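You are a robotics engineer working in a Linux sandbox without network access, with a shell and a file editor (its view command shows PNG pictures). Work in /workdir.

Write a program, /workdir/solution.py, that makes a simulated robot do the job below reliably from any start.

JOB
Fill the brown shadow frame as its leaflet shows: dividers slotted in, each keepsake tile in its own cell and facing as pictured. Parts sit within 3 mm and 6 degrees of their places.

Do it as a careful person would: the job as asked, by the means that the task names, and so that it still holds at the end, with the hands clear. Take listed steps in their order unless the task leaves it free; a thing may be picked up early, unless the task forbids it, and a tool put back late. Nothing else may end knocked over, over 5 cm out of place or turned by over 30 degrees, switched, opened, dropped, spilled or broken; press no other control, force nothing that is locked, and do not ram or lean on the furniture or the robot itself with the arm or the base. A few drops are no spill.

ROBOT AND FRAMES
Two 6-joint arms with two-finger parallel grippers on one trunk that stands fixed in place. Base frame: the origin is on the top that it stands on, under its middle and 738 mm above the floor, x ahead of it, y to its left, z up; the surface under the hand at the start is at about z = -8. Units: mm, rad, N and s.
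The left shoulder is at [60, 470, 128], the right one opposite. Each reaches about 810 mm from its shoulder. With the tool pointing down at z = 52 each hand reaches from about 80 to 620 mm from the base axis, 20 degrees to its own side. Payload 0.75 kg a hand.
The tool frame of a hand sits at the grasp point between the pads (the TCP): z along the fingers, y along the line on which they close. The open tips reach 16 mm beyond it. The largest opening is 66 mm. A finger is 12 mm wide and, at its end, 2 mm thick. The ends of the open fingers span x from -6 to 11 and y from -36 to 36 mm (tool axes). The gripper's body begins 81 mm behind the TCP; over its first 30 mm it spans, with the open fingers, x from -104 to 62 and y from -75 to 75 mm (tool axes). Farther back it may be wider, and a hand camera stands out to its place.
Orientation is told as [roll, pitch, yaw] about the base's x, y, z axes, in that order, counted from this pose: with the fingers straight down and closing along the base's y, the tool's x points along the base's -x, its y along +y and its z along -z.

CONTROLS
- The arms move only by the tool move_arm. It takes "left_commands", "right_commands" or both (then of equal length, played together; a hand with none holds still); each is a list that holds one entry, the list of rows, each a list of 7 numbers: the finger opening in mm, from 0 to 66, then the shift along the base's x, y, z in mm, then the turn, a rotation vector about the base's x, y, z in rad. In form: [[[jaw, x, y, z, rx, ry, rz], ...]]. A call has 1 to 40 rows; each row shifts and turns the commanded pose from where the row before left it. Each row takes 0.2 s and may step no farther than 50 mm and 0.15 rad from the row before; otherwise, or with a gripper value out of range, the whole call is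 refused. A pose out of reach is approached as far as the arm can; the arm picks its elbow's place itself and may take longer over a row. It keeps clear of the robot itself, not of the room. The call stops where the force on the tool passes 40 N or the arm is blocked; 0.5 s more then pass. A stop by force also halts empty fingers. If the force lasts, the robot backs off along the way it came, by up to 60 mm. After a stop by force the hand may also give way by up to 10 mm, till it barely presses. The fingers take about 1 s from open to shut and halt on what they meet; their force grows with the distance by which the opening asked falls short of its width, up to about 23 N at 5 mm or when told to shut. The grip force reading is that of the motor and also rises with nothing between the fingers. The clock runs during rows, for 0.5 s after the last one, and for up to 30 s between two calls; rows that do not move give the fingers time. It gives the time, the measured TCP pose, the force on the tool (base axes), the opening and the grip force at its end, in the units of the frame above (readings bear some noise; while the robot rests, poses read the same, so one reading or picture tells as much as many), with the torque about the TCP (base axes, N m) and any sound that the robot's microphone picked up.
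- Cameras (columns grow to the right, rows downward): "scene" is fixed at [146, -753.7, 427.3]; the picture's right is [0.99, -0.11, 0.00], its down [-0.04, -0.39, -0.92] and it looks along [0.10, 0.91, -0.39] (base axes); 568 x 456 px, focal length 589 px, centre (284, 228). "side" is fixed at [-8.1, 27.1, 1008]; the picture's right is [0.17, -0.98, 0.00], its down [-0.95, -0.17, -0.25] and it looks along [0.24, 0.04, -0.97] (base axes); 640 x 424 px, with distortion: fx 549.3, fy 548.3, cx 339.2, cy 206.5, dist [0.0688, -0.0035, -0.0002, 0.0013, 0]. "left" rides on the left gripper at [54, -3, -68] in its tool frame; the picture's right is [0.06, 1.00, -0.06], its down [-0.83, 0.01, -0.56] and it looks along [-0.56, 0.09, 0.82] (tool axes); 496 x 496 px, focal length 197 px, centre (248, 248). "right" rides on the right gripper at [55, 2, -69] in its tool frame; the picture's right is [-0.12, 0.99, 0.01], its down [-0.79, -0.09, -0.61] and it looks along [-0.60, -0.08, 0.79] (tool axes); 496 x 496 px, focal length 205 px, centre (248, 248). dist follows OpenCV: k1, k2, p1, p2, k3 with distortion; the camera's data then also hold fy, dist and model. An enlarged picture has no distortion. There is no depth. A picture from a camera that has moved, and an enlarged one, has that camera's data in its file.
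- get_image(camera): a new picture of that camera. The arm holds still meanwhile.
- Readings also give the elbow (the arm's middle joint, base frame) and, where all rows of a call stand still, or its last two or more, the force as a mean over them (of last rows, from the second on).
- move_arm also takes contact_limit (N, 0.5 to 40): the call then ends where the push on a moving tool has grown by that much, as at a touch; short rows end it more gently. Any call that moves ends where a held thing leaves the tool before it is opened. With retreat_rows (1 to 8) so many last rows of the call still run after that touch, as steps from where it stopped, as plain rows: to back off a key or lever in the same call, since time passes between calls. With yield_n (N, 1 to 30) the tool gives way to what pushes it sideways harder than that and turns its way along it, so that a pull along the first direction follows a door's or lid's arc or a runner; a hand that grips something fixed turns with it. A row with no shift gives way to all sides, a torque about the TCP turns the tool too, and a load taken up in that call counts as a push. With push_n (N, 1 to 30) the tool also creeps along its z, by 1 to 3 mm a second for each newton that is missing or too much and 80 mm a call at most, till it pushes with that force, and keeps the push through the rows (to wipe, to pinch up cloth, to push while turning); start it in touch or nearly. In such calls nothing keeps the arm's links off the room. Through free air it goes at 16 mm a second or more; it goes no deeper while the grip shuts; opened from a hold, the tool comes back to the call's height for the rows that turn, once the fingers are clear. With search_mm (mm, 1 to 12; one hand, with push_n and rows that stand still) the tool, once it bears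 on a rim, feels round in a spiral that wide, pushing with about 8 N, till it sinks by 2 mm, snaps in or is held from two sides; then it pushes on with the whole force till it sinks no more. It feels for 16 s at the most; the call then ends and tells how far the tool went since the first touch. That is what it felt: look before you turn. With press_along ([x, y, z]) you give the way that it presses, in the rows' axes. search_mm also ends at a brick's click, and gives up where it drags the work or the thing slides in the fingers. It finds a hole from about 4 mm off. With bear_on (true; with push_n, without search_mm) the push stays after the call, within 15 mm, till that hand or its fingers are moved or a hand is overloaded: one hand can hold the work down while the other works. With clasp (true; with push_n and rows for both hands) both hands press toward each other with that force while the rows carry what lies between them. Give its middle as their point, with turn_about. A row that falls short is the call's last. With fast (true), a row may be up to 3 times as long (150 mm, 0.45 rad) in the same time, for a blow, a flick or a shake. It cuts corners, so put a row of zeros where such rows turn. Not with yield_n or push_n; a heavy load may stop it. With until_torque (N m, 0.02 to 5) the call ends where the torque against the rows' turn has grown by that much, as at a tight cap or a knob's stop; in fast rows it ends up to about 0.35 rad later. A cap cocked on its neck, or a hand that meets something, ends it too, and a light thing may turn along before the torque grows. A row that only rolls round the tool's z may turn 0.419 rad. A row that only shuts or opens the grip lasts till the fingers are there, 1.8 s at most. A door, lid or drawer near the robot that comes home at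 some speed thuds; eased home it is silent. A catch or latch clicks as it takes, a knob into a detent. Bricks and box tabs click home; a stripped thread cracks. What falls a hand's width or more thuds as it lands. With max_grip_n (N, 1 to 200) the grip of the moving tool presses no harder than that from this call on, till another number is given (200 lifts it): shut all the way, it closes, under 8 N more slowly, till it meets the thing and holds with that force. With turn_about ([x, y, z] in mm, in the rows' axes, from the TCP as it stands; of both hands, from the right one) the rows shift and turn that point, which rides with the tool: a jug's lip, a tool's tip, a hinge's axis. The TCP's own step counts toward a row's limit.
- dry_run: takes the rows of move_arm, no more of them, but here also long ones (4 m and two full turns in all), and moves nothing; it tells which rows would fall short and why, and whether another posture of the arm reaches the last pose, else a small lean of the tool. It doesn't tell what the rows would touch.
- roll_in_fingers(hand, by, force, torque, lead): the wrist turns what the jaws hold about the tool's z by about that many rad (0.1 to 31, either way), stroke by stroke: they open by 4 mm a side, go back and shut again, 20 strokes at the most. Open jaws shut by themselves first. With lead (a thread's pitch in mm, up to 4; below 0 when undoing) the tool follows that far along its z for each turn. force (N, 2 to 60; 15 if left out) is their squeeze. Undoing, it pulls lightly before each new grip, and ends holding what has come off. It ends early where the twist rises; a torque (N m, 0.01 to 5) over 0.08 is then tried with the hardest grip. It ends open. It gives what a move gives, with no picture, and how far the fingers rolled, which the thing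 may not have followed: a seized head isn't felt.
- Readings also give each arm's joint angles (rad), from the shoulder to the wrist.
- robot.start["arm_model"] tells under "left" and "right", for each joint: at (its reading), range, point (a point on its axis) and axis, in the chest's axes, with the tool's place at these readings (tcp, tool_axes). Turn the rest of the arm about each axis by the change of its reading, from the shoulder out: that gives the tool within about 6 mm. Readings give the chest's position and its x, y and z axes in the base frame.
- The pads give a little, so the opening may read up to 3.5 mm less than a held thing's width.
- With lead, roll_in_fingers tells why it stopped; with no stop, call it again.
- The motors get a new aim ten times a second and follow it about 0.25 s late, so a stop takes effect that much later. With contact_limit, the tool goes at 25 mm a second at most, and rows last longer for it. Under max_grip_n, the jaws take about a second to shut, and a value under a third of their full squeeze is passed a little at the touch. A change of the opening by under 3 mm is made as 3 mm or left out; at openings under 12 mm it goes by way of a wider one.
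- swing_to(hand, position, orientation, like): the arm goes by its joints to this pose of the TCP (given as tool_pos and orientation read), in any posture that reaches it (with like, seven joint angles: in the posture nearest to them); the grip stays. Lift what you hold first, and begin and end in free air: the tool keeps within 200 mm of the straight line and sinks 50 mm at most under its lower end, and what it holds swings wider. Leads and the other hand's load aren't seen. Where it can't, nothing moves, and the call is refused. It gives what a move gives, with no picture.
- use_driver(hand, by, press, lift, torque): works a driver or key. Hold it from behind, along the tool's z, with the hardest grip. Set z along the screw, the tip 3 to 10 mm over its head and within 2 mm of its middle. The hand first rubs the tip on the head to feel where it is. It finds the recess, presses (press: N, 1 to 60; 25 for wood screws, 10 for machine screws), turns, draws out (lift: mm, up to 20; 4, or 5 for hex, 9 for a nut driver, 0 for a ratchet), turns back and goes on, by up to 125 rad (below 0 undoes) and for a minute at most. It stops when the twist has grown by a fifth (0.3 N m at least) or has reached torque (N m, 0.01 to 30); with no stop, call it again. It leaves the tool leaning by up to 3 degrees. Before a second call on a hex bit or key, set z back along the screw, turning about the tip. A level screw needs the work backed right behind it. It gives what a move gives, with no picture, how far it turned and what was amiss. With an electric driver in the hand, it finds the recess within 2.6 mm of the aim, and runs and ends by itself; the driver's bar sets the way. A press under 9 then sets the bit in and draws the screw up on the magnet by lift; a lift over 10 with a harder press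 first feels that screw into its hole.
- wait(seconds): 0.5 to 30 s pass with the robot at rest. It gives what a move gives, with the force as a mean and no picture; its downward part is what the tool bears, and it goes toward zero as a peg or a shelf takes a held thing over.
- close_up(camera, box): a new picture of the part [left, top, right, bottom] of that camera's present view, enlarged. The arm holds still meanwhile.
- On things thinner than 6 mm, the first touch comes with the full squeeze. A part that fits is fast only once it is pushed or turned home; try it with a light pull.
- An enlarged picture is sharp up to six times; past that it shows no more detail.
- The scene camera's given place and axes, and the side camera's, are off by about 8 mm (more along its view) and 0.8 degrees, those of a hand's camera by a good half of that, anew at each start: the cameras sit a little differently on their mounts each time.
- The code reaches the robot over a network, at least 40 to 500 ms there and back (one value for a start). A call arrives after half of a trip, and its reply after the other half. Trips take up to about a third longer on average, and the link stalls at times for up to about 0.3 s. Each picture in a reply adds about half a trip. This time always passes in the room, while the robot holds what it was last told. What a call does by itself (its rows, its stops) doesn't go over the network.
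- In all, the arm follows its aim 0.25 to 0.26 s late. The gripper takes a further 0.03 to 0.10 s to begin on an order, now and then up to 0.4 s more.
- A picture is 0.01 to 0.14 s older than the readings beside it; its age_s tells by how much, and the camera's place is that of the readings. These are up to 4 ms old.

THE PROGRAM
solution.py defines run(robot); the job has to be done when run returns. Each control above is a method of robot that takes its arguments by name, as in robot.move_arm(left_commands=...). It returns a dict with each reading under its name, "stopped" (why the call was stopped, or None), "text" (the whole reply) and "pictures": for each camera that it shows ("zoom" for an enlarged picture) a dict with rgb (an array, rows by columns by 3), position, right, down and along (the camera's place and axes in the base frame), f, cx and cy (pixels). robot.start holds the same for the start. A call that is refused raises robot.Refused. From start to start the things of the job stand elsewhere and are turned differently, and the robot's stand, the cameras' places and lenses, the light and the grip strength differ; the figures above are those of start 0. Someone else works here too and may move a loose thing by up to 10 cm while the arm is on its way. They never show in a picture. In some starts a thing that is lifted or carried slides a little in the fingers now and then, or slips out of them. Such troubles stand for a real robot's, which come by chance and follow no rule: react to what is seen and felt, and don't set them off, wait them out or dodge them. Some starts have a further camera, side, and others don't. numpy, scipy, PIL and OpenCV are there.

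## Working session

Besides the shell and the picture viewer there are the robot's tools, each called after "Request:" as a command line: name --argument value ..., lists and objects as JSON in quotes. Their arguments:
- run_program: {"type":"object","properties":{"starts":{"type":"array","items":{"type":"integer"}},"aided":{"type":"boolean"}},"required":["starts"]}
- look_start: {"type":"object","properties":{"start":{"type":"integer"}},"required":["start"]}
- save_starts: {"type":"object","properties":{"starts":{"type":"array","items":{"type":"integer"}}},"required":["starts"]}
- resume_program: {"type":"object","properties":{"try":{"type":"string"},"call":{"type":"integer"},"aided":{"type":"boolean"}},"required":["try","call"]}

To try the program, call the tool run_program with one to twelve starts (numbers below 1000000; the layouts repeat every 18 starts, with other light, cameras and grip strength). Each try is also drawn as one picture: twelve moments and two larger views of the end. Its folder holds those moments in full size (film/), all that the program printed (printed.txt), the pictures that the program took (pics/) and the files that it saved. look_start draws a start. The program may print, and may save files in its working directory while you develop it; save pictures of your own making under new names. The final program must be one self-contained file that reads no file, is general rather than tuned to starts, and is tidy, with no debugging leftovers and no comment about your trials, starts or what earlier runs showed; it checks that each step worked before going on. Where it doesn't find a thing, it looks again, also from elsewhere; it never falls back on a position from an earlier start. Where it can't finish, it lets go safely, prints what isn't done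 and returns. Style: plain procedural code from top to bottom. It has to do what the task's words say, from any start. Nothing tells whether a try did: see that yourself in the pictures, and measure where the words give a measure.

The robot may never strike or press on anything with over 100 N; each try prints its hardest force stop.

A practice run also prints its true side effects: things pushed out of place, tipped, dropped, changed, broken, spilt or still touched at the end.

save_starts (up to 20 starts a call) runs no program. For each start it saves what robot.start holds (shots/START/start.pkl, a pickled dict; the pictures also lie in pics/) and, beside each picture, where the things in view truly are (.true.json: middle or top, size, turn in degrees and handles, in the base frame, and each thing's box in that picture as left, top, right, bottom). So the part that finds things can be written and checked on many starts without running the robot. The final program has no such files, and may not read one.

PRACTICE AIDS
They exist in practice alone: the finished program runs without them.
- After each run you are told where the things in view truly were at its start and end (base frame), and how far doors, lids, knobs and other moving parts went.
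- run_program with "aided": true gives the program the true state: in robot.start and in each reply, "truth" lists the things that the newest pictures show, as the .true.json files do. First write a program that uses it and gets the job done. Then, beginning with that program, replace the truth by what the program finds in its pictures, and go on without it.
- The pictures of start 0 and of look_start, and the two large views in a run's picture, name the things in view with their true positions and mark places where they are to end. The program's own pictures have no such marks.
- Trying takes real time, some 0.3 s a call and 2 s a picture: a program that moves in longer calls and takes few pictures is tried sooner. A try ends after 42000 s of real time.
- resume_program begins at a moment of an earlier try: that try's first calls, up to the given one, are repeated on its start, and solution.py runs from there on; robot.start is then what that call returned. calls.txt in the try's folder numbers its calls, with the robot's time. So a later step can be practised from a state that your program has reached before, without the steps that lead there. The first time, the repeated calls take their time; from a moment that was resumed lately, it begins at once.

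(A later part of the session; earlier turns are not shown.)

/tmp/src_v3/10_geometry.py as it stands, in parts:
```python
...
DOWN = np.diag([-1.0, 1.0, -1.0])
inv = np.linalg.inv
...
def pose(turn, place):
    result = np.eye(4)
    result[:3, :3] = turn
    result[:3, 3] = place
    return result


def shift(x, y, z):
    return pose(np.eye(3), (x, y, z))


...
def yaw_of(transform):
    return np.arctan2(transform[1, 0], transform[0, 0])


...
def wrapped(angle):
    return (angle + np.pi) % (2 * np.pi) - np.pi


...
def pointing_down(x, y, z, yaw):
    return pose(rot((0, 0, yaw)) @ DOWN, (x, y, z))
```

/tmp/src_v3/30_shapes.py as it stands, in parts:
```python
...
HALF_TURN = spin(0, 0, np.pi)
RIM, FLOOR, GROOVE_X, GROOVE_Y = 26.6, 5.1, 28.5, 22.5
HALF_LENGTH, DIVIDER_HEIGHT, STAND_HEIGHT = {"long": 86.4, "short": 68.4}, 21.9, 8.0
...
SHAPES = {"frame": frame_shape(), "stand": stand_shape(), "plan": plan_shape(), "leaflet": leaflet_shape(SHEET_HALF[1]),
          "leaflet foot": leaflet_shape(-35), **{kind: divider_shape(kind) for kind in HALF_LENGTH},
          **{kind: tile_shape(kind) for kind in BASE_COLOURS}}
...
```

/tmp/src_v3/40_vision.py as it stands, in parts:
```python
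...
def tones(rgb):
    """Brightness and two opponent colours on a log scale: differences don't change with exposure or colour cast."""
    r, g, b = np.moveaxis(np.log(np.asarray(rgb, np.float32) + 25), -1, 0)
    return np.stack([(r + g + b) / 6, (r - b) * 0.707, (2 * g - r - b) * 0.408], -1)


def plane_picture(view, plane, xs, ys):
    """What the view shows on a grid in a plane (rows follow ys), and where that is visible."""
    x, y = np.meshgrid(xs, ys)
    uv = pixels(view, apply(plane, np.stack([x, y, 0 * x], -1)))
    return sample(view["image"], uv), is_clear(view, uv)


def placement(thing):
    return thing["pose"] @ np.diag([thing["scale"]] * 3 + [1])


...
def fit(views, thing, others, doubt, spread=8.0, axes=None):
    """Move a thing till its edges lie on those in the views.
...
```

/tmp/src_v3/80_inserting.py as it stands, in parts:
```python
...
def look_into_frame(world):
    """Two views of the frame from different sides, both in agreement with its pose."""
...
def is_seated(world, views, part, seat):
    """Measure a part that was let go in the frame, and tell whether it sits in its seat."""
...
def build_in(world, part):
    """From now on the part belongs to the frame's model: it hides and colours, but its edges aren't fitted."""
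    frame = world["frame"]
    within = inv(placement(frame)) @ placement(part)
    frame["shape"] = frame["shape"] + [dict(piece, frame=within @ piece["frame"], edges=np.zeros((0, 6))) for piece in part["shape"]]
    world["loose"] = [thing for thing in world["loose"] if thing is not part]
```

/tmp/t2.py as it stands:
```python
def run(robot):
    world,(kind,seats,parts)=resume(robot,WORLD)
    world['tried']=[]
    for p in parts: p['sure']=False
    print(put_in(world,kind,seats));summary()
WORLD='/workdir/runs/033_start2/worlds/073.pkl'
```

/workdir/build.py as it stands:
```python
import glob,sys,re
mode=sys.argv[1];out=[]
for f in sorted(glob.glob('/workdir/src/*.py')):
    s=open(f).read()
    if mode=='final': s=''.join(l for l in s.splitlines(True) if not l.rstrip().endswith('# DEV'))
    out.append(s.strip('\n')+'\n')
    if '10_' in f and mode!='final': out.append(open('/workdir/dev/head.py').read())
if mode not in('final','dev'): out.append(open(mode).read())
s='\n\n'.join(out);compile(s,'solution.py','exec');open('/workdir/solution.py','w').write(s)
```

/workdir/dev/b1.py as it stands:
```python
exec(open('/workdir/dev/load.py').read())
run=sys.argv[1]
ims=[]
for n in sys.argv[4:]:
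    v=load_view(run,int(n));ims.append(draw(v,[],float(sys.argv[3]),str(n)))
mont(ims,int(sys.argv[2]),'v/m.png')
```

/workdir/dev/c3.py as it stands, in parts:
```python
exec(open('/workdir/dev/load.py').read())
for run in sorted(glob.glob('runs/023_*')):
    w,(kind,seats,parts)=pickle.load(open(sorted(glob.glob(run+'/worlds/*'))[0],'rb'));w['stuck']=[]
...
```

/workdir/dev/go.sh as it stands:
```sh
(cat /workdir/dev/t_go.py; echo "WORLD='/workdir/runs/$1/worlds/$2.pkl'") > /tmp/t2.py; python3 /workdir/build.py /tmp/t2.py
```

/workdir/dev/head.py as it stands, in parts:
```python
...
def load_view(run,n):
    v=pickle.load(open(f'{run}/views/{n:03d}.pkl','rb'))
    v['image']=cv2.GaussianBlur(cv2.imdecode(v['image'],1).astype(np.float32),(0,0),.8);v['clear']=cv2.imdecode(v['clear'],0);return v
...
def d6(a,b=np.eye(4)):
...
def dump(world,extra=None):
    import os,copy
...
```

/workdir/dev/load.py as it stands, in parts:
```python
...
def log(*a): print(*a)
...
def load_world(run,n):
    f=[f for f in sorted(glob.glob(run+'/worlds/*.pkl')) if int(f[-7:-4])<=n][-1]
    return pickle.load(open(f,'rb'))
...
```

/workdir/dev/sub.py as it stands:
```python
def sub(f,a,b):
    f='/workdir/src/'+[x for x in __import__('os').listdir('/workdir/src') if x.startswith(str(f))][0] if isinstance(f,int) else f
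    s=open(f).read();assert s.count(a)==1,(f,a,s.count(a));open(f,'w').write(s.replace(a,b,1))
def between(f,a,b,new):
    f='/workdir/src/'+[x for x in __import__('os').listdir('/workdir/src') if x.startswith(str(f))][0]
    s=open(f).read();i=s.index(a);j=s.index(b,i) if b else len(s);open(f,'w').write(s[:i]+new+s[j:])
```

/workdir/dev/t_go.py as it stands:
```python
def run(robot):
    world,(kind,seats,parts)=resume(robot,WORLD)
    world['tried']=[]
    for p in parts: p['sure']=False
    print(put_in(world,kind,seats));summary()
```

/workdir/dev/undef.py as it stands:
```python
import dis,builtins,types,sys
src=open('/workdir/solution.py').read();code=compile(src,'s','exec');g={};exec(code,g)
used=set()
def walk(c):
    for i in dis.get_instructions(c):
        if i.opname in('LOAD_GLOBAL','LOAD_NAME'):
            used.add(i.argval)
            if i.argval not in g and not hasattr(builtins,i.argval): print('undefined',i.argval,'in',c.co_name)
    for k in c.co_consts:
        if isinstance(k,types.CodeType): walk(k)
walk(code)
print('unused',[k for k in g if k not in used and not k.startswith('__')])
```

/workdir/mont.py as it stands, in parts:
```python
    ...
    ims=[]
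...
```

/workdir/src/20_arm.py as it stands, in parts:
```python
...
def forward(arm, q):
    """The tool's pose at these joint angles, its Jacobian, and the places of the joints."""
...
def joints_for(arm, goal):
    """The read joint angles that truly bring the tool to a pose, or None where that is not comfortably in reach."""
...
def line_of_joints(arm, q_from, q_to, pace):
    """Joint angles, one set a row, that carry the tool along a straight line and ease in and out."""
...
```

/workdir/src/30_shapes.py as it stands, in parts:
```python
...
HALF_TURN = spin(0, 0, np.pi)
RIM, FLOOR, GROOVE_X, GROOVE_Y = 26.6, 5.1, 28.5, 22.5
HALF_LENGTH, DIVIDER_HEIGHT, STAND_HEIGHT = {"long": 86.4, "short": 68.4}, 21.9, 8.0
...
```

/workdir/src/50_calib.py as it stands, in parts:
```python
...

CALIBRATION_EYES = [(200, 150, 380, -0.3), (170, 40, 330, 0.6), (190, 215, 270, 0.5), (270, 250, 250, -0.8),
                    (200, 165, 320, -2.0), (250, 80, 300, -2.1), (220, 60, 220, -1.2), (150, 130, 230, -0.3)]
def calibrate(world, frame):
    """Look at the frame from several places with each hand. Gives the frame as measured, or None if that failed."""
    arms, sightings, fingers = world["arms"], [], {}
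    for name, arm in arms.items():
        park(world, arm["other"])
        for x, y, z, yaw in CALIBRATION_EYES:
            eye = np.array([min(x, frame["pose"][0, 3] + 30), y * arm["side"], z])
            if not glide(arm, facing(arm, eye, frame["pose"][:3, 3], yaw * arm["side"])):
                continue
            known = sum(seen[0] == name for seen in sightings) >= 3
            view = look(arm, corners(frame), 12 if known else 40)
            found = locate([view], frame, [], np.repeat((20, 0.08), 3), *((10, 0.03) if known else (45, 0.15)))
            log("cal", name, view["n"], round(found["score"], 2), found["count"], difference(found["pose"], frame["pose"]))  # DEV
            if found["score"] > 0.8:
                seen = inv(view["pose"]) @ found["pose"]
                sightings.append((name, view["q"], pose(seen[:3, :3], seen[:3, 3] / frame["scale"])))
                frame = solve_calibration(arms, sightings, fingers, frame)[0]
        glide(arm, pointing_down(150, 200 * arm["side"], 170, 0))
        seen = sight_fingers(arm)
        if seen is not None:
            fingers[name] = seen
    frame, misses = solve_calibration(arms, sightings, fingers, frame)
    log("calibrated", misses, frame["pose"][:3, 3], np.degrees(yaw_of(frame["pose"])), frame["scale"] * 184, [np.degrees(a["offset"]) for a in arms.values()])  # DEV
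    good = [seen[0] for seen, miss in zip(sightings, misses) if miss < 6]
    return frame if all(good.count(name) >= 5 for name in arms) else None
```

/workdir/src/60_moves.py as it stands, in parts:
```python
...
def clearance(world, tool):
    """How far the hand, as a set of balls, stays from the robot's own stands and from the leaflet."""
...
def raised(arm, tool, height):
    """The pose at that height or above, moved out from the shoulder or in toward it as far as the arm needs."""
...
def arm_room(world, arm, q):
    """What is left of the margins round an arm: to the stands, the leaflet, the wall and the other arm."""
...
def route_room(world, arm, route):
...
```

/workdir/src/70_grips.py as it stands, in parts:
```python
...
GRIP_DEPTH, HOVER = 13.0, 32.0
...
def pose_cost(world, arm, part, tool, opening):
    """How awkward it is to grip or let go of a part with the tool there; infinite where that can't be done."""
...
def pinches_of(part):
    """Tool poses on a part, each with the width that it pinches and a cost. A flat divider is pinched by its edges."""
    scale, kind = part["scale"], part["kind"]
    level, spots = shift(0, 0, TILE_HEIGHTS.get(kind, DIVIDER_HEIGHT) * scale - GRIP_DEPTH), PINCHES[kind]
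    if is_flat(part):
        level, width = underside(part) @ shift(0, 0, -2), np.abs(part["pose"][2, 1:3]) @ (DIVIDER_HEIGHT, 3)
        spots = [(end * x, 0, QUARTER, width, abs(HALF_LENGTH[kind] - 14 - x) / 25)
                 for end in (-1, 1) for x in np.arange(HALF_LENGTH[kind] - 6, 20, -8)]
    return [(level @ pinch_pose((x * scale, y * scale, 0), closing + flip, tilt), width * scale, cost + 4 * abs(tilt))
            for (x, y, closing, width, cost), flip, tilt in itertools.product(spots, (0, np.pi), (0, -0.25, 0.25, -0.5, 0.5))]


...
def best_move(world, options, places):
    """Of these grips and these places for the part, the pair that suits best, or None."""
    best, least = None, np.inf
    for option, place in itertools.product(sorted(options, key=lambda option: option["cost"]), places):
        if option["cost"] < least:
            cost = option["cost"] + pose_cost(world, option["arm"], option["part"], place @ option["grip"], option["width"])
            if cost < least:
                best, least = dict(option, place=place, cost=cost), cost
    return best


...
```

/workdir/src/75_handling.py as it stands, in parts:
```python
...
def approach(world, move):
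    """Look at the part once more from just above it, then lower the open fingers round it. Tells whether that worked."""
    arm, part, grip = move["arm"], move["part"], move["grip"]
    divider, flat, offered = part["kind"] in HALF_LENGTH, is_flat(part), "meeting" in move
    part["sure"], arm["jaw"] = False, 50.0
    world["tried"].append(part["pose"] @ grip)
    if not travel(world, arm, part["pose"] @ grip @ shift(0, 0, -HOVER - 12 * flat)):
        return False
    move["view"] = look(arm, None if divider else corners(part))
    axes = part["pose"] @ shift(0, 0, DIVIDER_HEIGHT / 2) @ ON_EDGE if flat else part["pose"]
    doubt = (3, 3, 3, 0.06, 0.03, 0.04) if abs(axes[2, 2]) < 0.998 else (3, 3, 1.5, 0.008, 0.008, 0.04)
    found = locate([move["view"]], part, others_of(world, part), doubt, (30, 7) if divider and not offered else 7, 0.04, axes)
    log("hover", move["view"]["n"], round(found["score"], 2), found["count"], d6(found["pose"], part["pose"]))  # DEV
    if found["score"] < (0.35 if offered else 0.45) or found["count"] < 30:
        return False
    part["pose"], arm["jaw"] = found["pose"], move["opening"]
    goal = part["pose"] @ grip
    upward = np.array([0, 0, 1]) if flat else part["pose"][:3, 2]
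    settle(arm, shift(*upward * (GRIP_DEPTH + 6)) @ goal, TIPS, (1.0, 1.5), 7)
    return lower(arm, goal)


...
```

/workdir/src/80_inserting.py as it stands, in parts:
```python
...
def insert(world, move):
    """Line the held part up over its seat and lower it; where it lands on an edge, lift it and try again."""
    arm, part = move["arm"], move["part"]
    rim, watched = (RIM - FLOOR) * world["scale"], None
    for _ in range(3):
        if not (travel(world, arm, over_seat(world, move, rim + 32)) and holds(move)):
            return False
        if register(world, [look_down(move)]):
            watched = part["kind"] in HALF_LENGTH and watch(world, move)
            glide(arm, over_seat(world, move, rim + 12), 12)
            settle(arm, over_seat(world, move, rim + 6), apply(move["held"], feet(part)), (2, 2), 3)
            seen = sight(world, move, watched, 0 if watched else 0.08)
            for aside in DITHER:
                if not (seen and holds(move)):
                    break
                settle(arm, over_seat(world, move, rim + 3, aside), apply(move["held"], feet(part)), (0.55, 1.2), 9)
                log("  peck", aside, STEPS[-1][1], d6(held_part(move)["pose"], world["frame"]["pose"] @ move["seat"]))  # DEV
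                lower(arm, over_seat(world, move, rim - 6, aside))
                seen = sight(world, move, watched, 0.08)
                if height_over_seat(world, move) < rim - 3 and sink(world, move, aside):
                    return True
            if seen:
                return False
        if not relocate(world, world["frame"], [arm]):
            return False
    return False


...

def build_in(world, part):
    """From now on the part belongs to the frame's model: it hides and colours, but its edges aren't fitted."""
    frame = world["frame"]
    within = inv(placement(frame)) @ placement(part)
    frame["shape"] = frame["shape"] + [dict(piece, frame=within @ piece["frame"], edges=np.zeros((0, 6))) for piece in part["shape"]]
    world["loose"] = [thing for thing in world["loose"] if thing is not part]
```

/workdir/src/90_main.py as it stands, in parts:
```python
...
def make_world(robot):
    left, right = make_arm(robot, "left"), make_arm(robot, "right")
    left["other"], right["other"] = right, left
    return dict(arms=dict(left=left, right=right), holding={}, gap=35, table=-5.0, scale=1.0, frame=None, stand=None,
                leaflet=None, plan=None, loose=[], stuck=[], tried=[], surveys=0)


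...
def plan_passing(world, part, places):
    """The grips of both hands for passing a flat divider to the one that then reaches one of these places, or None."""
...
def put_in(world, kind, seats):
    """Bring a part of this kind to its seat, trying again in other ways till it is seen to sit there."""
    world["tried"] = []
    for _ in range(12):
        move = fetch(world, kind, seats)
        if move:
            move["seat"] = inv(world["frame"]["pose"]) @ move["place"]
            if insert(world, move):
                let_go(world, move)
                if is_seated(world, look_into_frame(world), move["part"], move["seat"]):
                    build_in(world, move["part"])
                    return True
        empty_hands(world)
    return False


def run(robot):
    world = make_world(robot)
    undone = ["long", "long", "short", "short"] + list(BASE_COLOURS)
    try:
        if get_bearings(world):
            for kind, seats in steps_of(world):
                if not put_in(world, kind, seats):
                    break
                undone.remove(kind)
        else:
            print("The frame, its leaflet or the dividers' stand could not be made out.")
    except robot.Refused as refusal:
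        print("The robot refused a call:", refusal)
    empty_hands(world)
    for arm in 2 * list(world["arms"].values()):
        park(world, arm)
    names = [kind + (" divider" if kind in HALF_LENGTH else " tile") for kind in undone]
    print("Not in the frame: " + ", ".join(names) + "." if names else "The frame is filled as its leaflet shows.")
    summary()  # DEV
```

Request:
resume_program --try "033_start2" --call 385

```text
start 2: the program ran to its end; ended at 1349 s after 252 calls; force stops 0; side effects: none; picture: runs/042_start2/film.png
truly, at the start (base frame, mm): shadow frame middle [329.0, 18.0, 7.0], turned -87.0 degrees; long divider middle [143.0, 287.0, 13.0], turned -85.0 degrees; short divider middle [238.0, 283.0, 13.0], turned 115.0 degrees; long divider middle [203.0, 270.0, 13.0], turned -89.0 degrees; short divider middle [278.0, 288.0, 13.0], turned 97.0 degrees; toy truck tile middle [160.0, 17.0, 12.0], turned -121.0 degrees; thread spool tile middle [221.0, -190.0, 15.0], turned 18.0 degrees; heart tile middle [470.0, -302.0, 11.0], turned 97.0 degrees; star tile middle [359.0, -381.0, 11.0], turned 41.0 degrees; photo block tile middle [434.0, -169.0, 11.0], turned -161.0 degrees; frame leaflet middle [554.0, 118.0, 123.0], turned -76.0 degrees; divider stand middle [218.0, 281.0, 2.0], turned -83.0 degrees; pink album page middle [287.0, -511.0, 14.0], turned -104.0 degrees; title cover middle [375.0, -534.0, 13.0], turned -104.0 degrees
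truly, at the end (base frame, mm): shadow frame middle [326.0, 20.0, 7.0], turned -87.0 degrees; long divider middle [349.0, 21.0, 10.0], turned -87.0 degrees; short divider middle [324.0, 49.0, 10.0], turned -177.0 degrees; long divider middle [303.0, 18.0, 10.0], turned -87.0 degrees; short divider middle [327.0, -9.0, 10.0], turned -177.0 degrees; toy truck tile middle [160.0, 17.0, 12.0], turned -120.0 degrees; thread spool tile middle [221.0, -190.0, 15.0], turned 18.0 degrees; heart tile middle [470.0, -302.0, 11.0], turned 97.0 degrees; star tile middle [359.0, -381.0, 11.0], turned 41.0 degrees; photo block tile middle [434.0, -169.0, 11.0], turned -161.0 degrees; frame leaflet middle [554.0, 118.0, 123.0], turned -76.0 degrees; pink album page middle [287.0, -511.0, 14.0], turned -104.0 degrees; title cover middle [375.0, -534.0, 13.0], turned -104.0 degrees; yellow album page middle [463.0, -556.0, 14.0], turned -104.0 degrees; divider stand middle [206.0, 306.0, 2.0], turned -83.0 degrees; page rest middle [356.0, -607.0, 2.0], turned -104.0 degrees
True
r shLvr shL[HEARD : thud][STOP stopped in row 8 (left hand): the h]vr shRvr shLvr shL.? pics 36 cpu 106
```

```bash
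cd /workdir && cat runs/042_start2/log.txt | cut -c1-200 | head -48
```

```text
relocate stand 1 0.6345855593681335 0.9314159292035398 [ 0.56  3.26 -0.8  -0.02 -0.04 -0.31]
  divider short True 32 0.78 500 [232.53 307.9    7.5 ]
== pick short left 1.1 [ 27.2    7.88  14.2   -0.   101.54 148.62]
hover 4 0.77 235 [-1.79 -3.18 -1.48 -0.29 -0.15 -0.82]
  pressing [-5.1  6.2 28.5] [-0.61 -0.68  6.07]
  pressing [ 1.7 -2.5  6.2] [-0.91 -0.47  6.29]
shut 2.2 21.8 [-0.19 -1.04 -6.28  0.01 -0.    0.  ]
set down True [129.64 -49.98  -5.74]
relocate stand 5 0.7433685064315796 0.9810526315789474 [-0.48  4.29  0.01 -0.01  0.04  0.57]
  divider short True 46 0.97 298 [130.31 -53.63  -4.1 ]
== pick short left 0.1 [-59.    12.38  11.27  -0.   126.58 127.98]
hover 8 0.69 134 [ 0.69 -0.79  0.74  0.01 -0.01  0.12]
  pressing [-0.3 -0.7 10.2] [-0.8  -0.76  1.21]
  pressing [-0.5  1.4 -0.6] [-1.81  0.04  1.12]
shut 21.5 22.3 [ 1.85 -0.08 -1.15 -0.    0.01 -0.01]
    hold 9 [0.07 0.33] 109 [ 0.34 -0.98  0.25 -1.17 -0.15  1.02]
  offered 10 0.7 225 [-0.48 -0.33  0.53  1.68 -0.01 -0.55]
hover 11 0.9 171 [-0.62  0.   -0.55  0.2  -0.14  0.04]
HEARD : thud
stopped in row 8 (left hand): the held thing left the
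STOP stopped in row 8 (left hand): the held thing left the tool; the commanded pose is now the measured one []
shut 0.0 3.0 [ 2.24  0.58 -2.02  0.   -0.01  0.01]
set down False [217.57  -9.16 129.15]
relocate stand 12 0.7605314254760742 0.9594882729211087 [ 0.65  0.22  0.22  0.05  0.03 -0.04]
  divider short True 44 1.0 266 [205.88  13.49  -4.12]
== pick short right 0.1 [ 59.    12.46  11.18 -89.79   0.     0.  ]
hover 15 0.93 172 [ 0.26 -1.35 -0.9  -0.04 -0.01 -0.  ]
  pressing [-0.5 -0.9  5. ] [-0.56 -0.52  2.68]
  pressing [-0.3  0.2  3. ] [-0.85 -1.03  2.67]
shut 21.5 22.3 [ 1.05  0.96 -2.67 -0.    0.    0.01]
    hold 16 [0.38 0.86] 117 [-0.3  -0.15  0.5  -0.48  0.45  0.69]
  offered 17 0.68 198 [ 0.24  0.28 -0.54  1.51  0.86 -0.25]
hover 18 0.15 151 [ 0.48 -0.22  0.44  0.14 -0.15  0.4 ]
set down True [129.09 -48.59  -4.75]
relocate stand 19 0.7360993027687073 0.9497907949790795 [-0.14  0.44 -0.03 -0.05 -0.02  0.  ]
  divider short True 42 0.97 269 [129.88 -59.8   -4.64]
== pick short left 0.8 [-51.6  -12.45  11.19  89.72   0.     0.  ]
hover 22 0.87 270 [-0.82  0.76 -0.45  0.06 -0.06 -0.06]
  pressing [-0.2  0.7  8. ] [0.35 1.47 1.51]
  pressing [0.3 2.1 0.3] [-0.43  2.47  1.75]
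shut 21.5 22.3 [-0.45 -2.57 -1.74  0.01 -0.   -0.01]
    hold 23 [0.08 0.32] 238 [ 0.21  4.54 -0.44  1.28  0.61  3.43]
  offered 24 0.76 206 [ 0.74 -0.53  0.58 -0.98 -0.07 -0.19]
hover 25 0.98 134 [ 0.35 -0.25 -0.01  0.05  0.15  0.12]
shut 2.2 3.0 [-0.19  0.17 -0.85 -0.   -0.01 -0.  ]
no route right [214.52 -23.13 140.84] [322.6   47.96  78.35]
set down True [129.56 -60.3   -6.62]
relocate stand 26 0.7347496747970581 0.9543478260869566 [ 0.21  0.07 -0.08 -0.02  0.01  0.  ]
```

```bash
cd /workdir && python3 dev/b1.py runs/042_start2 4 0.75 9 10 11 16 17 18 23 25; grep -n "" runs/042_start2/calls.txt | sed -n 440,475p | cut -c1-120 | tr '\n' ';'; ls runs/042_start2
```

```text
440:440 901.4 s move_arm;441:441 904.2 s move_arm;442:442 907.0 s move_arm;443:443 911.7 s move_arm;444:444 913.8 s move_arm;445:445 915.2 s move_arm;446:446 917.5 s move_arm;447:447 917.8 s dry_run;448:448 919.7 s move_arm;449:449 920.0 s dry_run;450:450 927.4 s move_arm;451:451 927.6 s close_up;452:452 928.5 s dry_run;453:453 932.0 s move_arm;454:454 932.2 s close_up;455:455 932.9 s dry_run;456:456 936.0 s move_arm;457:457 936.2 s close_up;458:458 939.5 s move_arm;459:459 942.2 s move_arm;460:460 944.4 s move_arm;461:461 946.1 s move_arm;462:462 947.6 s move_arm;463:463 949.3 s move_arm;464:464 951.6 s move_arm;465:465 953.5 s move_arm;466:466 953.8 s dry_run;467:467 957.5 s move_arm;468:468 959.4 s move_arm;469:469 961.7 s move_arm;470:470 962.0 s dry_run;471:471 969.7 s move_arm;472:472 969.8 s close_up;473:473 970.6 s dry_run;474:474 973.0 s move_arm;475:475 973.2 s dry_run;calls.txt
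film
film.png
log.txt
pics
printed.txt
solution.py
views
worlds
```

View /workdir/v/m.png

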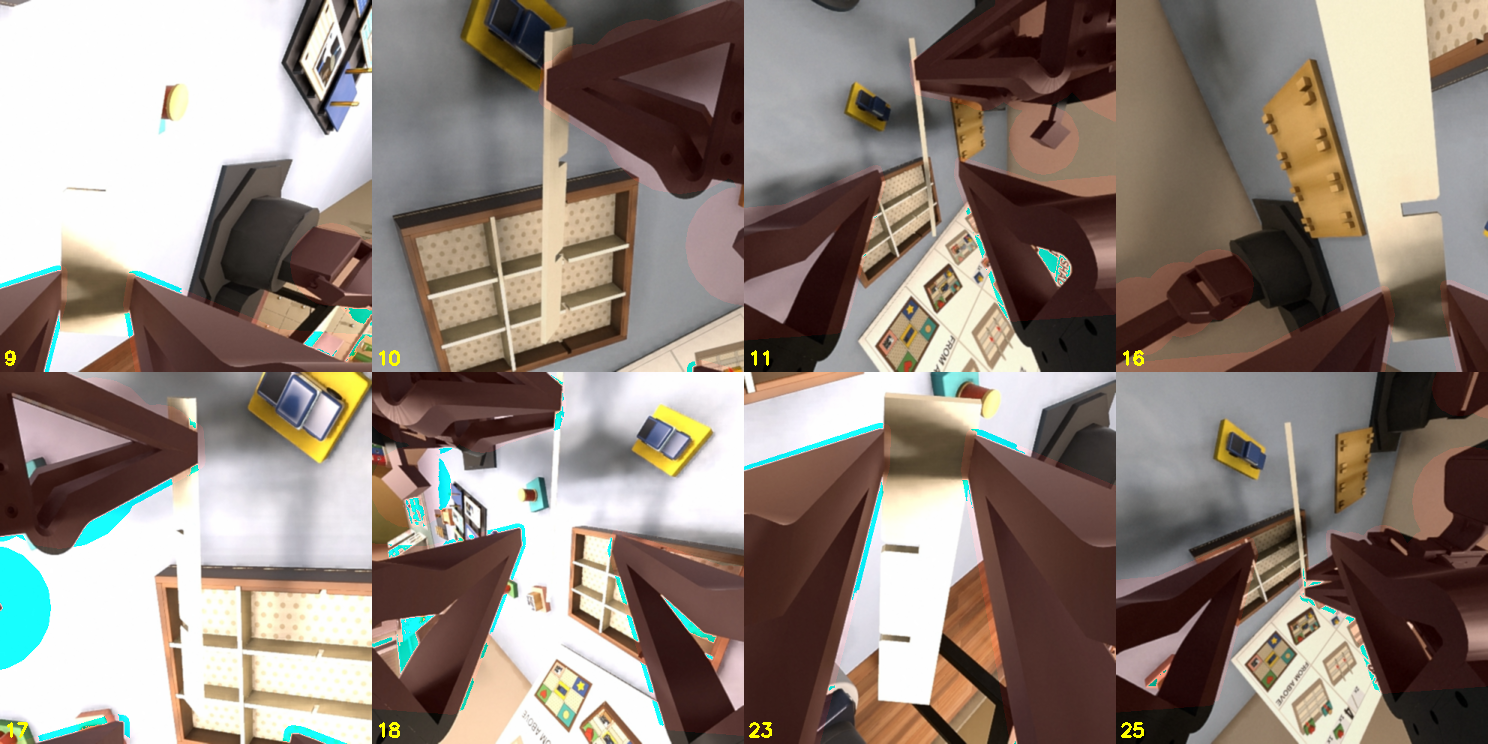

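```bash
cd /workdir && cat > /tmp/a.py <<'E'
exec(open('/workdir/dev/load.py').read())
w,(kind,seats,parts)=load_world('runs/042_start2',21)
p=parts[0];places=[w['frame']['pose']@s for s in seats]
g,t=plan_passing(w,p,places);a=t['arm'];print(a['name'],t['cost'],d6(t['grip']@pose(DOWN,0)))
a['q']=joints_for(a,t['meeting']@t['grip']);print(np.degrees(a['q']))
a['other']['q']=joints_for(a['other'],pointing_down(300,370,275,0))
for h in (0,20,40,54,70,85):
    T=t['place']@shift(0,0,h)@t['grip'];q=joints_for(a,T);print(h,T[:3,3],None if q is None else (np.degrees(q),arm_room(w,a,q)))
goal=t['place']@shift(0,0,54)@t['grip'];up=raised(a,goal,w['table']+105)
print(route_room(w,a,[up,goal]),[round(clearance(w,forward(a,q+a['offset'])[0])) for q in line_of_joints(a,a['q'],joints_for(a,up),25)])
E
python3 /tmp/a.py
```

```text
right 4.6106588466523375 [  3.42   0.    25.26   0.     0.   180.  ]
[ 62.61   4.09 113.72  45.1   27.58  31.98]
0 [322.14  48.02  23.63] (array([62.39, 55.52, 38.86,  1.48, 85.93, 61.68]), np.float64(96.75267372989225))
20 [322.26  48.    43.63] (array([62.37, 55.13, 35.8 ,  1.48, 89.39, 61.69]), np.float64(106.59896797997158))
40 [322.39  47.97  63.62] (array([62.36, 55.32, 31.6 ,  1.48, 93.39, 61.7 ]), np.float64(116.44526223005141))
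54 [322.48  47.96  77.62] None
70 [322.58  47.94  93.62] None
85 [322.67  47.92 108.62] None
-inf [161, 173, 182, 190, 192, 181, 171, 162, 153, 148, 146, 145]
```

```bash
cd /workdir && cat > /tmp/e.py <<'E'
exec(open('/workdir/dev/sub.py').read())
sub(75,'''    if found["score"] < (0.35 if offered else 0.45) or found["count"] < 30:
        return False
    part["pose"], arm["jaw"] = found["pose"], move["opening"]
    goal = part["pose"] @ grip
''','''    if found["score"] > 0.45 and found["count"] > 30:
        part["pose"] = found["pose"]
    elif not offered:
        return False
    goal, arm["jaw"] = part["pose"] @ grip, move["opening"]
''')
sub(70,'''        if option["cost"] < least:
            cost = option["cost"] + pose_cost(world, option["arm"], option["part"], place @ option["grip"], option["width"])
            if cost < least:''','''        if option["cost"] < least:
            arm, tool = option["arm"], place @ option["grip"]
            cost = option["cost"] + pose_cost(world, arm, option["part"], tool, option["width"])
            if cost < least and joints_for(arm, shift(0, 0, RIM + HOVER) @ tool) is not None:''')
sub(80,"rim + 32","rim + HOVER")
sub(70,"np.arange(HALF_LENGTH[kind] - 6, 20, -8)","np.arange(HALF_LENGTH[kind] - 7, 20, -7)")
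sub(70,"- 14 - x) / 25","- 17 - x) / 20")
E
python3 /tmp/e.py; sh dev/go.sh 033_start12 047; python3 dev/undef.py
```

```text
unused ['STAT', 'load_view', 'save', 'truth', 'run']
```

Request:
resume_program --try "033_start12" --call 224

```text
start 12: the program ran to its end; ended at 641 s after 123 calls; force stops 0; side effects: none; picture: runs/043_start12/film.png
truly, at the start (base frame, mm): shadow frame middle [334.0, 45.0, 6.0], turned -80.0 degrees; long divider middle [111.0, 236.0, 11.0], turned -86.0 degrees; short divider middle [183.0, 237.0, 11.0], turned -94.0 degrees; long divider middle [144.0, 237.0, 11.0], turned -80.0 degrees; short divider middle [221.0, 243.0, 11.0], turned 100.0 degrees; toy truck tile middle [408.0, -264.0, 10.0], turned 118.0 degrees; thread spool tile middle [171.0, -303.0, 13.0], turned 135.0 degrees; heart tile middle [309.0, -116.0, 9.0], turned 53.0 degrees; star tile middle [317.0, -333.0, 9.0], turned 106.0 degrees; photo block tile middle [107.0, 57.0, 9.0], turned -82.0 degrees; frame leaflet middle [535.0, 55.0, 118.0], turned -78.0 degrees; divider stand middle [164.0, 233.0, 0.0], turned -80.0 degrees; pink album page middle [352.0, -524.0, 12.0], turned -115.0 degrees
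truly, at the end (base frame, mm): shadow frame middle [334.0, 44.0, 6.0], turned -80.0 degrees; long divider middle [312.0, 40.0, 8.0], turned -80.0 degrees; short divider middle [192.0, 247.0, 11.0], turned -97.0 degrees; long divider middle [356.0, 47.0, 8.0], turned -80.0 degrees; short divider middle [230.0, 253.0, 11.0], turned 97.0 degrees; toy truck tile middle [408.0, -264.0, 10.0], turned 118.0 degrees; thread spool tile middle [171.0, -303.0, 13.0], turned 135.0 degrees; heart tile middle [309.0, -116.0, 9.0], turned 53.0 degrees; star tile middle [317.0, -333.0, 9.0], turned 106.0 degrees; photo block tile middle [107.0, 57.0, 9.0], turned -82.0 degrees; frame leaflet middle [535.0, 55.0, 118.0], turned -78.0 degrees; pink album page middle [352.0, -524.0, 12.0], turned -115.0 degrees; divider stand middle [171.0, 246.0, 0.0], turned -83.0 degrees; title cover middle [431.0, -562.0, 11.0], turned -115.0 degrees; back cover middle [292.0, -649.0, 28.0], turned -115.0 degrees; page rest middle [402.0, -625.0, 1.0], turned -115.0 degrees
True
r loLvr loR..? pics 20 cpu 50
```

```bash
cd /workdir && cat > /tmp/a.py <<'E'
import json,glob
for s in range(0,36):
    T={}
    for f in glob.glob(f'shots/{s}/pics/*.true.json'):
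        for t in json.load(open(f))['things']: T[t['name']]=t
    print(s,[T[k]['yaw'] if k in T else None for k in ('shadow frame','frame leaflet','divider stand')],end=' | ')
print(T['shadow frame'],json.load(open(f)).keys())
E
python3 /tmp/a.py; ls runs/033_start8/film; grep -n "plan" runs/033_start8/log.txt
```

```text
0 [130.0, -75.0, -107.0] | 1 [14.0, -77.0, -57.0] | 2 [-87.0, -76.0, -83.0] | 3 [-54.0, -86.0, -75.0] | 4 [10.0, -78.0, -118.0] | 5 [-105.0, -94.0, -92.0] | 6 [124.0, -66.0, -73.0] | 7 [-65.0, -68.0, -95.0] | 8 [173.0, -82.0, -73.0] | 9 [-86.0, -90.0, -76.0] | 10 [-85.0, -75.0, -67.0] | 11 [84.0, -87.0, -117.0] | 12 [-80.0, -78.0, -80.0] | 13 [-84.0, -84.0, -55.0] | 14 [-5.0, -96.0, None] | 15 [-174.0, -73.0, -52.0] | 16 [-78.0, -75.0, -107.0] | 17 [-99.0, -91.0, -100.0] | 18 [130.0, -75.0, -107.0] | 19 [14.0, -77.0, -57.0] | 20 [-87.0, -76.0, -83.0] | 21 [-54.0, -86.0, -75.0] | 22 [10.0, -78.0, -118.0] | 23 [-105.0, -94.0, -92.0] | 24 [124.0, -66.0, -73.0] | 25 [-65.0, -68.0, -95.0] | 26 [173.0, -82.0, -73.0] | 27 [-86.0, -90.0, -76.0] | 28 [-85.0, -75.0, -67.0] | 29 [84.0, -87.0, -117.0] | 30 [-80.0, -78.0, -80.0] | 31 [-84.0, -84.0, -55.0] | 32 [-5.0, -96.0, None] | 33 [-174.0, None, None] | 34 [-78.0, -75.0, -107.0] | 35 [-99.0, -91.0, -100.0] | {'name': 'shadow frame', 'centre': [225.0, 49.0, 8.0], 'size': [174.0, 140.0, 25.0], 'yaw': -99.0, 'tilt': 0, 'foot_top_z': [-5.0, 20.0], 'box': [0, 0, 170, 112]} dict_keys(['time_s', 'things'])
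00_0s.png
01_39s.png
02_81s.png
03_130s.png
04_237s.png
05_358s.png
06_507s.png
07_699s.png
08_976s.png
09_1141s.png
10_1337s.png
11_1512s.png
22:plan [0.14 0.09 0.17 0.15 0.17] heart0/0 spool2/0 truck4/0 photo6/0 star8/0
```

View /workdir/runs/033_start8/film.png

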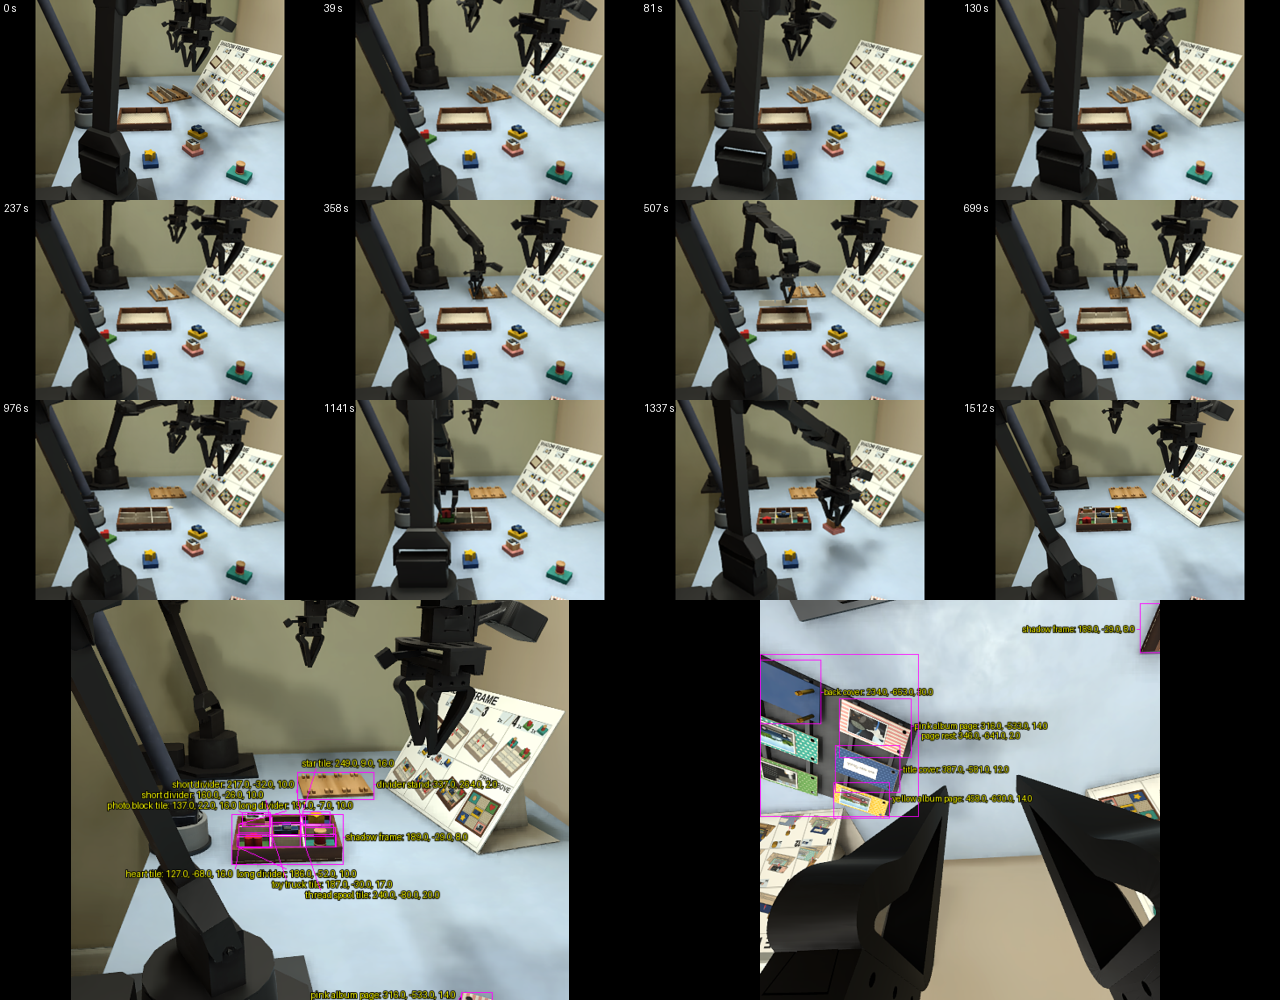

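```bash
cd /workdir && cat > dev/l1.py <<'E'
exec(open('/workdir/dev/load.py').read())
YAW=[130,14,-87,-54,10,-105,124,-65,173,-86,-85,84,-80,-84,-5,-174,-78,-99]
ims=[];PICS={}
for run in sorted(glob.glob('runs/033_*')+glob.glob('runs/023_*')):
    s=int(run.split('start')[1])
    if not glob.glob(run+'/worlds/*'): continue
    w,_=pickle.load(open(sorted(glob.glob(run+'/worlds/*'))[0],'rb'));fr=w['frame']
    if abs(wrapped(yaw_of(fr['pose'])-np.radians(YAW[s%18])))>1: fr['pose']=fr['pose']@HALF_TURN
    ns=[int(l.split()[2]) for l in open(run+'/log.txt') if l.startswith('cal ')]
    P=[]
    for n in ns:
        v=load_view(run,n);a=w['arms'][v['arm']];v['pose']=forward(a,v['q']+a['offset'])[0]@a['mount']
        f=fit([v],fr,[],np.repeat((5,.03),3),8)
        p,c=plane_picture(v,placement(f)@shift(0,0,FLOOR),np.arange(-80,80.1,.5),np.arange(-62,62.1,.5));P.append((p,c))
    PICS[run]=P
    p=np.mean([p for p,c in P],0).mean(2);p=p/cv2.GaussianBlur(p,(0,0),10)
    im=np.repeat(np.clip(128+(p-1)*900,0,255).astype(np.uint8)[...,None],3,2);cv2.drawMarker(im,(160,124),(0,0,255),0,30);cv2.putText(im,f"{s} {fr['scale']:.2f}",(3,20),0,.6,(0,255,255),2);ims.append(im)
pickle.dump(PICS,open('/tmp/lining.pkl','wb'))
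ims=ims[:12];cv2.imwrite('v/m.png',np.vstack([np.hstack(ims[k:k+4]) for k in (0,4,8)]))
E
python3 dev/l1.py
```

```text
(no output)
```

View /workdir/v/m.png

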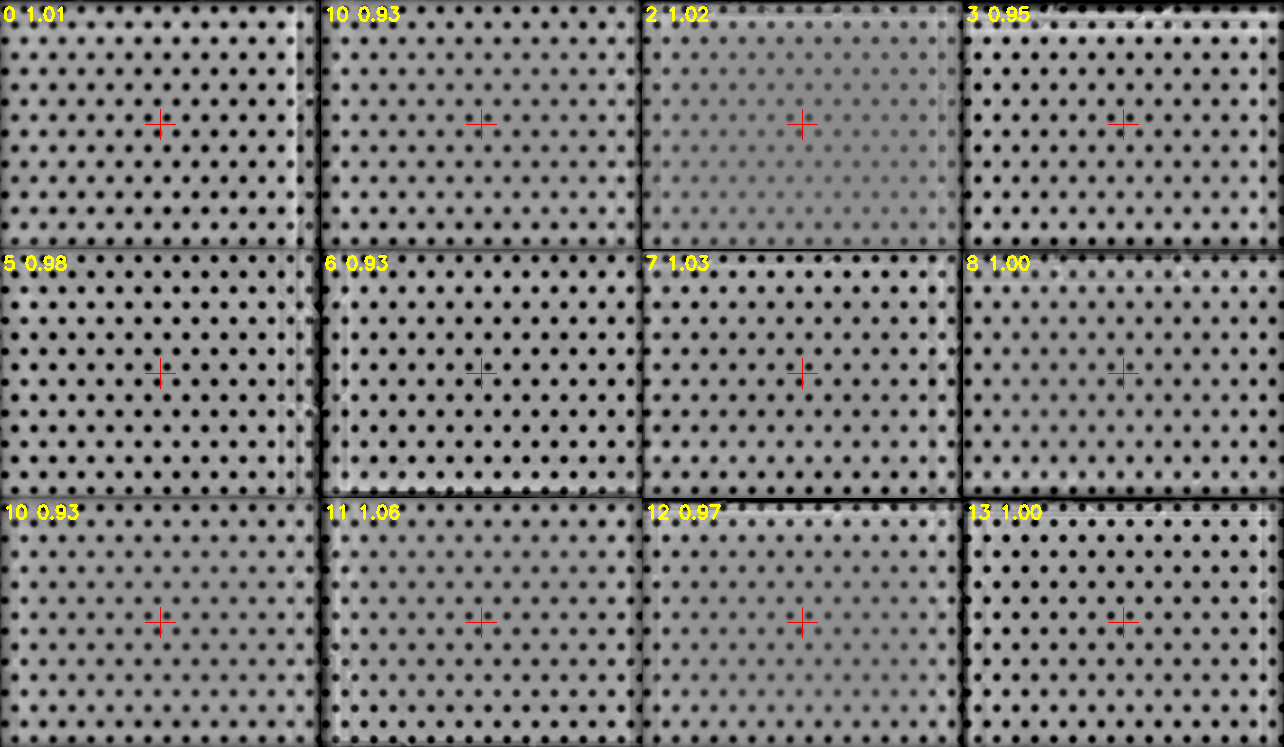

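```bash
cd /workdir && cat > /tmp/a.py <<'E'
exec(open('/workdir/dev/load.py').read())
P=pickle.load(open('/tmp/lining.pkl','rb'))
x,y=np.meshgrid(np.arange(-80,80.1,.5),np.arange(-62,62.1,.5));W=np.exp(-(x/35)**2-(y/25)**2)
for run,V in P.items():
    o=[]
    for k in ((0,1/7.7),(1/9.5,1/15.4),(1/9.5,-1/15.4)):
        z=[]
        for p,c in V:
            g=np.log(p.mean(2)+25);g=g-cv2.GaussianBlur(g,(0,0),10);z.append((g*W*c*np.exp(2j*np.pi*(k[0]*x+k[1]*y))).sum()/W.sum())
        z=np.array(z);m=z.mean();o.append(f"{np.degrees(np.angle(m)):5.0f} ±{np.degrees(np.angle(z/m)).std():3.0f} max{np.abs(np.degrees(np.angle(z/m))).max():3.0f} amp {abs(m):.4f}")
    print(run[5:].ljust(12),*o,sep=' | ')
E
python3 /tmp/a.py
```

```text
023_start0   |    24 ±  5 max 11 amp 0.0162 |  -134 ±  4 max  8 amp 0.0173 |    21 ±  4 max  9 amp 0.0165
023_start10  |    25 ±  2 max  4 amp 0.0136 |  -135 ±  4 max  7 amp 0.0140 |    21 ±  4 max  9 amp 0.0138
023_start2   |    20 ±  5 max 15 amp 0.0088 |  -138 ±  6 max 19 amp 0.0093 |    22 ±  5 max  9 amp 0.0090
023_start3   |    22 ±  4 max  7 amp 0.0147 |  -136 ±  2 max  5 amp 0.0159 |    21 ±  4 max  9 amp 0.0154
023_start5   |    27 ±  4 max 10 amp 0.0171 |  -133 ±  5 max  7 amp 0.0174 |    19 ±  3 max  6 amp 0.0177
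023_start6   |    26 ±  5 max 11 amp 0.0164 |  -135 ±  6 max 16 amp 0.0174 |    20 ±  5 max 10 amp 0.0170
023_start7   |    25 ±  4 max  8 amp 0.0147 |  -136 ±  4 max 12 amp 0.0156 |    20 ±  4 max  8 amp 0.0151
023_start8   |    24 ±  5 max  8 amp 0.0135 |  -136 ±  3 max  7 amp 0.0147 |    21 ±  3 max  7 amp 0.0146
033_start10  |    25 ±  2 max  4 amp 0.0134 |  -134 ±  4 max  8 amp 0.0137 |    21 ±  4 max  9 amp 0.0136
033_start11  |    27 ±  4 max  9 amp 0.0134 |  -135 ±  4 max 11 amp 0.0139 |    19 ±  4 max  8 amp 0.0137
033_start12  |    20 ±  3 max  6 amp 0.0107 |  -138 ±  3 max  7 amp 0.0115 |    22 ±  3 max  8 amp 0.0111
033_start13  |    20 ±  3 max  7 amp 0.0152 |  -139 ±  4 max  7 amp 0.0159 |    22 ±  3 max  7 amp 0.0158
033_start14  |    25 ±  5 max 10 amp 0.0162 |  -135 ±  2 max  4 amp 0.0176 |    20 ±  4 max 11 amp 0.0174
033_start15  |    25 ±  6 max 13 amp 0.0149 |  -136 ±  3 max  5 amp 0.0161 |    19 ±  4 max  7 amp 0.0162
033_start16  |    24 ±  5 max  8 amp 0.0157 |  -136 ±  3 max  8 amp 0.0164 |    20 ±  5 max  8 amp 0.0160
033_start17  |    27 ±  4 max  9 amp 0.0176 |  -134 ±  4 max  8 amp 0.0181 |    19 ±  4 max  8 amp 0.0181
033_start2   |    20 ±  6 max 18 amp 0.0085 |  -138 ±  3 max  7 amp 0.0090 |    22 ±  8 max 23 amp 0.0088
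033_start5   |    27 ±  4 max 10 amp 0.0171 |  -133 ±  5 max  7 amp 0.0174 |    19 ±  3 max  6 amp 0.0176
033_start8   |    24 ±  5 max  9 amp 0.0137 |  -136 ±  3 max  7 amp 0.0150 |    21 ±  3 max  6 amp 0.0149
```

```bash
cd /workdir && cat > /tmp/e.py <<'E'
exec(open('/workdir/dev/sub.py').read())
sub(50,'''CALIBRATION_EYES =''','''def way_round(view, frame):
    """Above 0 where the frame's pose is the right way round. Its ends differ only in the lining's dots, which are off centre."""
    xs, ys = np.arange(-60, 60.1, 0.5), np.arange(-45, 45.1, 0.5)
    picture, clear = plane_picture(view, placement(frame) @ shift(0, 0, FLOOR), xs, ys)
    light, (x, y) = tones(picture)[..., 0], np.meshgrid(xs, ys)
    columns, rows = 2 * np.pi * x / DOT_PITCH[0], 2 * np.pi * y / DOT_PITCH[1]
    odd = (np.sin(2 * rows) - 2 * np.cos(columns) * np.sin(rows)) * np.exp(-(x / 35) ** 2 - (y / 25) ** 2)
    return float(np.mean((light - cv2.GaussianBlur(light, (0, 0), 10)) * clear * odd))


CALIBRATION_EYES =''')
sub(50,'arms, sightings, fingers = world["arms"], [], {}','arms, sightings, fingers, sense = world["arms"], [], {}, 0')
sub(50,'''                seen = inv(view["pose"]) @ found["pose"]
''','''                seen, sense = inv(view["pose"]) @ found["pose"], sense + way_round(view, found)
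''')
sub(50,'''    good = [seen[0]''','''    frame["pose"] = frame["pose"] @ HALF_TURN if sense < 0 else frame["pose"]
    log("way round", 1e4 * sense, np.degrees(yaw_of(frame["pose"])))  # DEV
    good = [seen[0]''')
sub(30,"RIM, FLOOR, GROOVE_X, GROOVE_Y = 26.6, 5.1, 28.5, 22.5","RIM, FLOOR, GROOVE_X, GROOVE_Y, DOT_PITCH = 26.6, 5.1, 28.5, 22.5, (9.5, 15.4)")
E
python3 /tmp/e.py; python3 build.py dev; python3 dev/undef.py
cat > dev/judge.py <<'E'
import sys,glob,os
for run in sys.argv[1:]:
    print(run,os.listdir(run));print(open(run+'/printed.txt').read()[:1500])
E
python3 dev/judge.py runs/033_start8
```

```text
unused ['STAT', 'load_view', 'save', 'resume', 'truth', 'run']
runs/033_start8 ['log.txt', 'film', 'calls.txt', 'solution.py', 'views', 'worlds', 'printed.txt', 'pics', 'film.png']
The frame is filled as its leaflet shows.
r stLr stLr stLr stLr loL.? stLr stLr loL.? shL.~? shLr shL[STOP stopped in row 14 (left hand): the ]vr shL.? heR.? spR.? trR.? phR.? stR[STOP stopped in row 5 (right hand): the ]v stR.? pics 162 cpu 331
```

```bash
cd /workdir && cat > /tmp/e.py <<'E'
exec(open('/workdir/dev/sub.py').read())
sub(80,"def build_in(world, part):","def build_in(world, part, seat):")
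sub(80,'''    world["loose"] = [thing for thing in world["loose"] if thing is not part]
''','''    world["loose"] = [thing for thing in world["loose"] if thing is not part]
    world["built"].append((part, seat))


def still_seated(world):
    """The kinds of those parts that a last look shows in their seats."""
    views, frame = look_into_frame(world), dict(world["frame"], shape=SHAPES["frame"])
    built = [(dict(part, pose=frame["pose"] @ seat), seat) for part, seat in world["built"]]
    apart = dict(world, frame=frame, loose=world["loose"] + [part for part, _ in built])
    return [part["kind"] for part, seat in built if is_seated(apart, views, part, seat)]
''')
sub(90,'build_in(world, move["part"])','build_in(world, move["part"], move["seat"])')
sub(90,"loose=[], stuck=[]","loose=[], built=[], stuck=[]")
sub(90,'''                    break
                undone.remove(kind)
''','''                    break
            for kind in still_seated(world):
                undone.remove(kind)
''')
E
python3 /tmp/e.py; python3 build.py dev; python3 dev/undef.py
```

```text
unused ['STAT', 'load_view', 'save', 'resume', 'truth', 'run']
```

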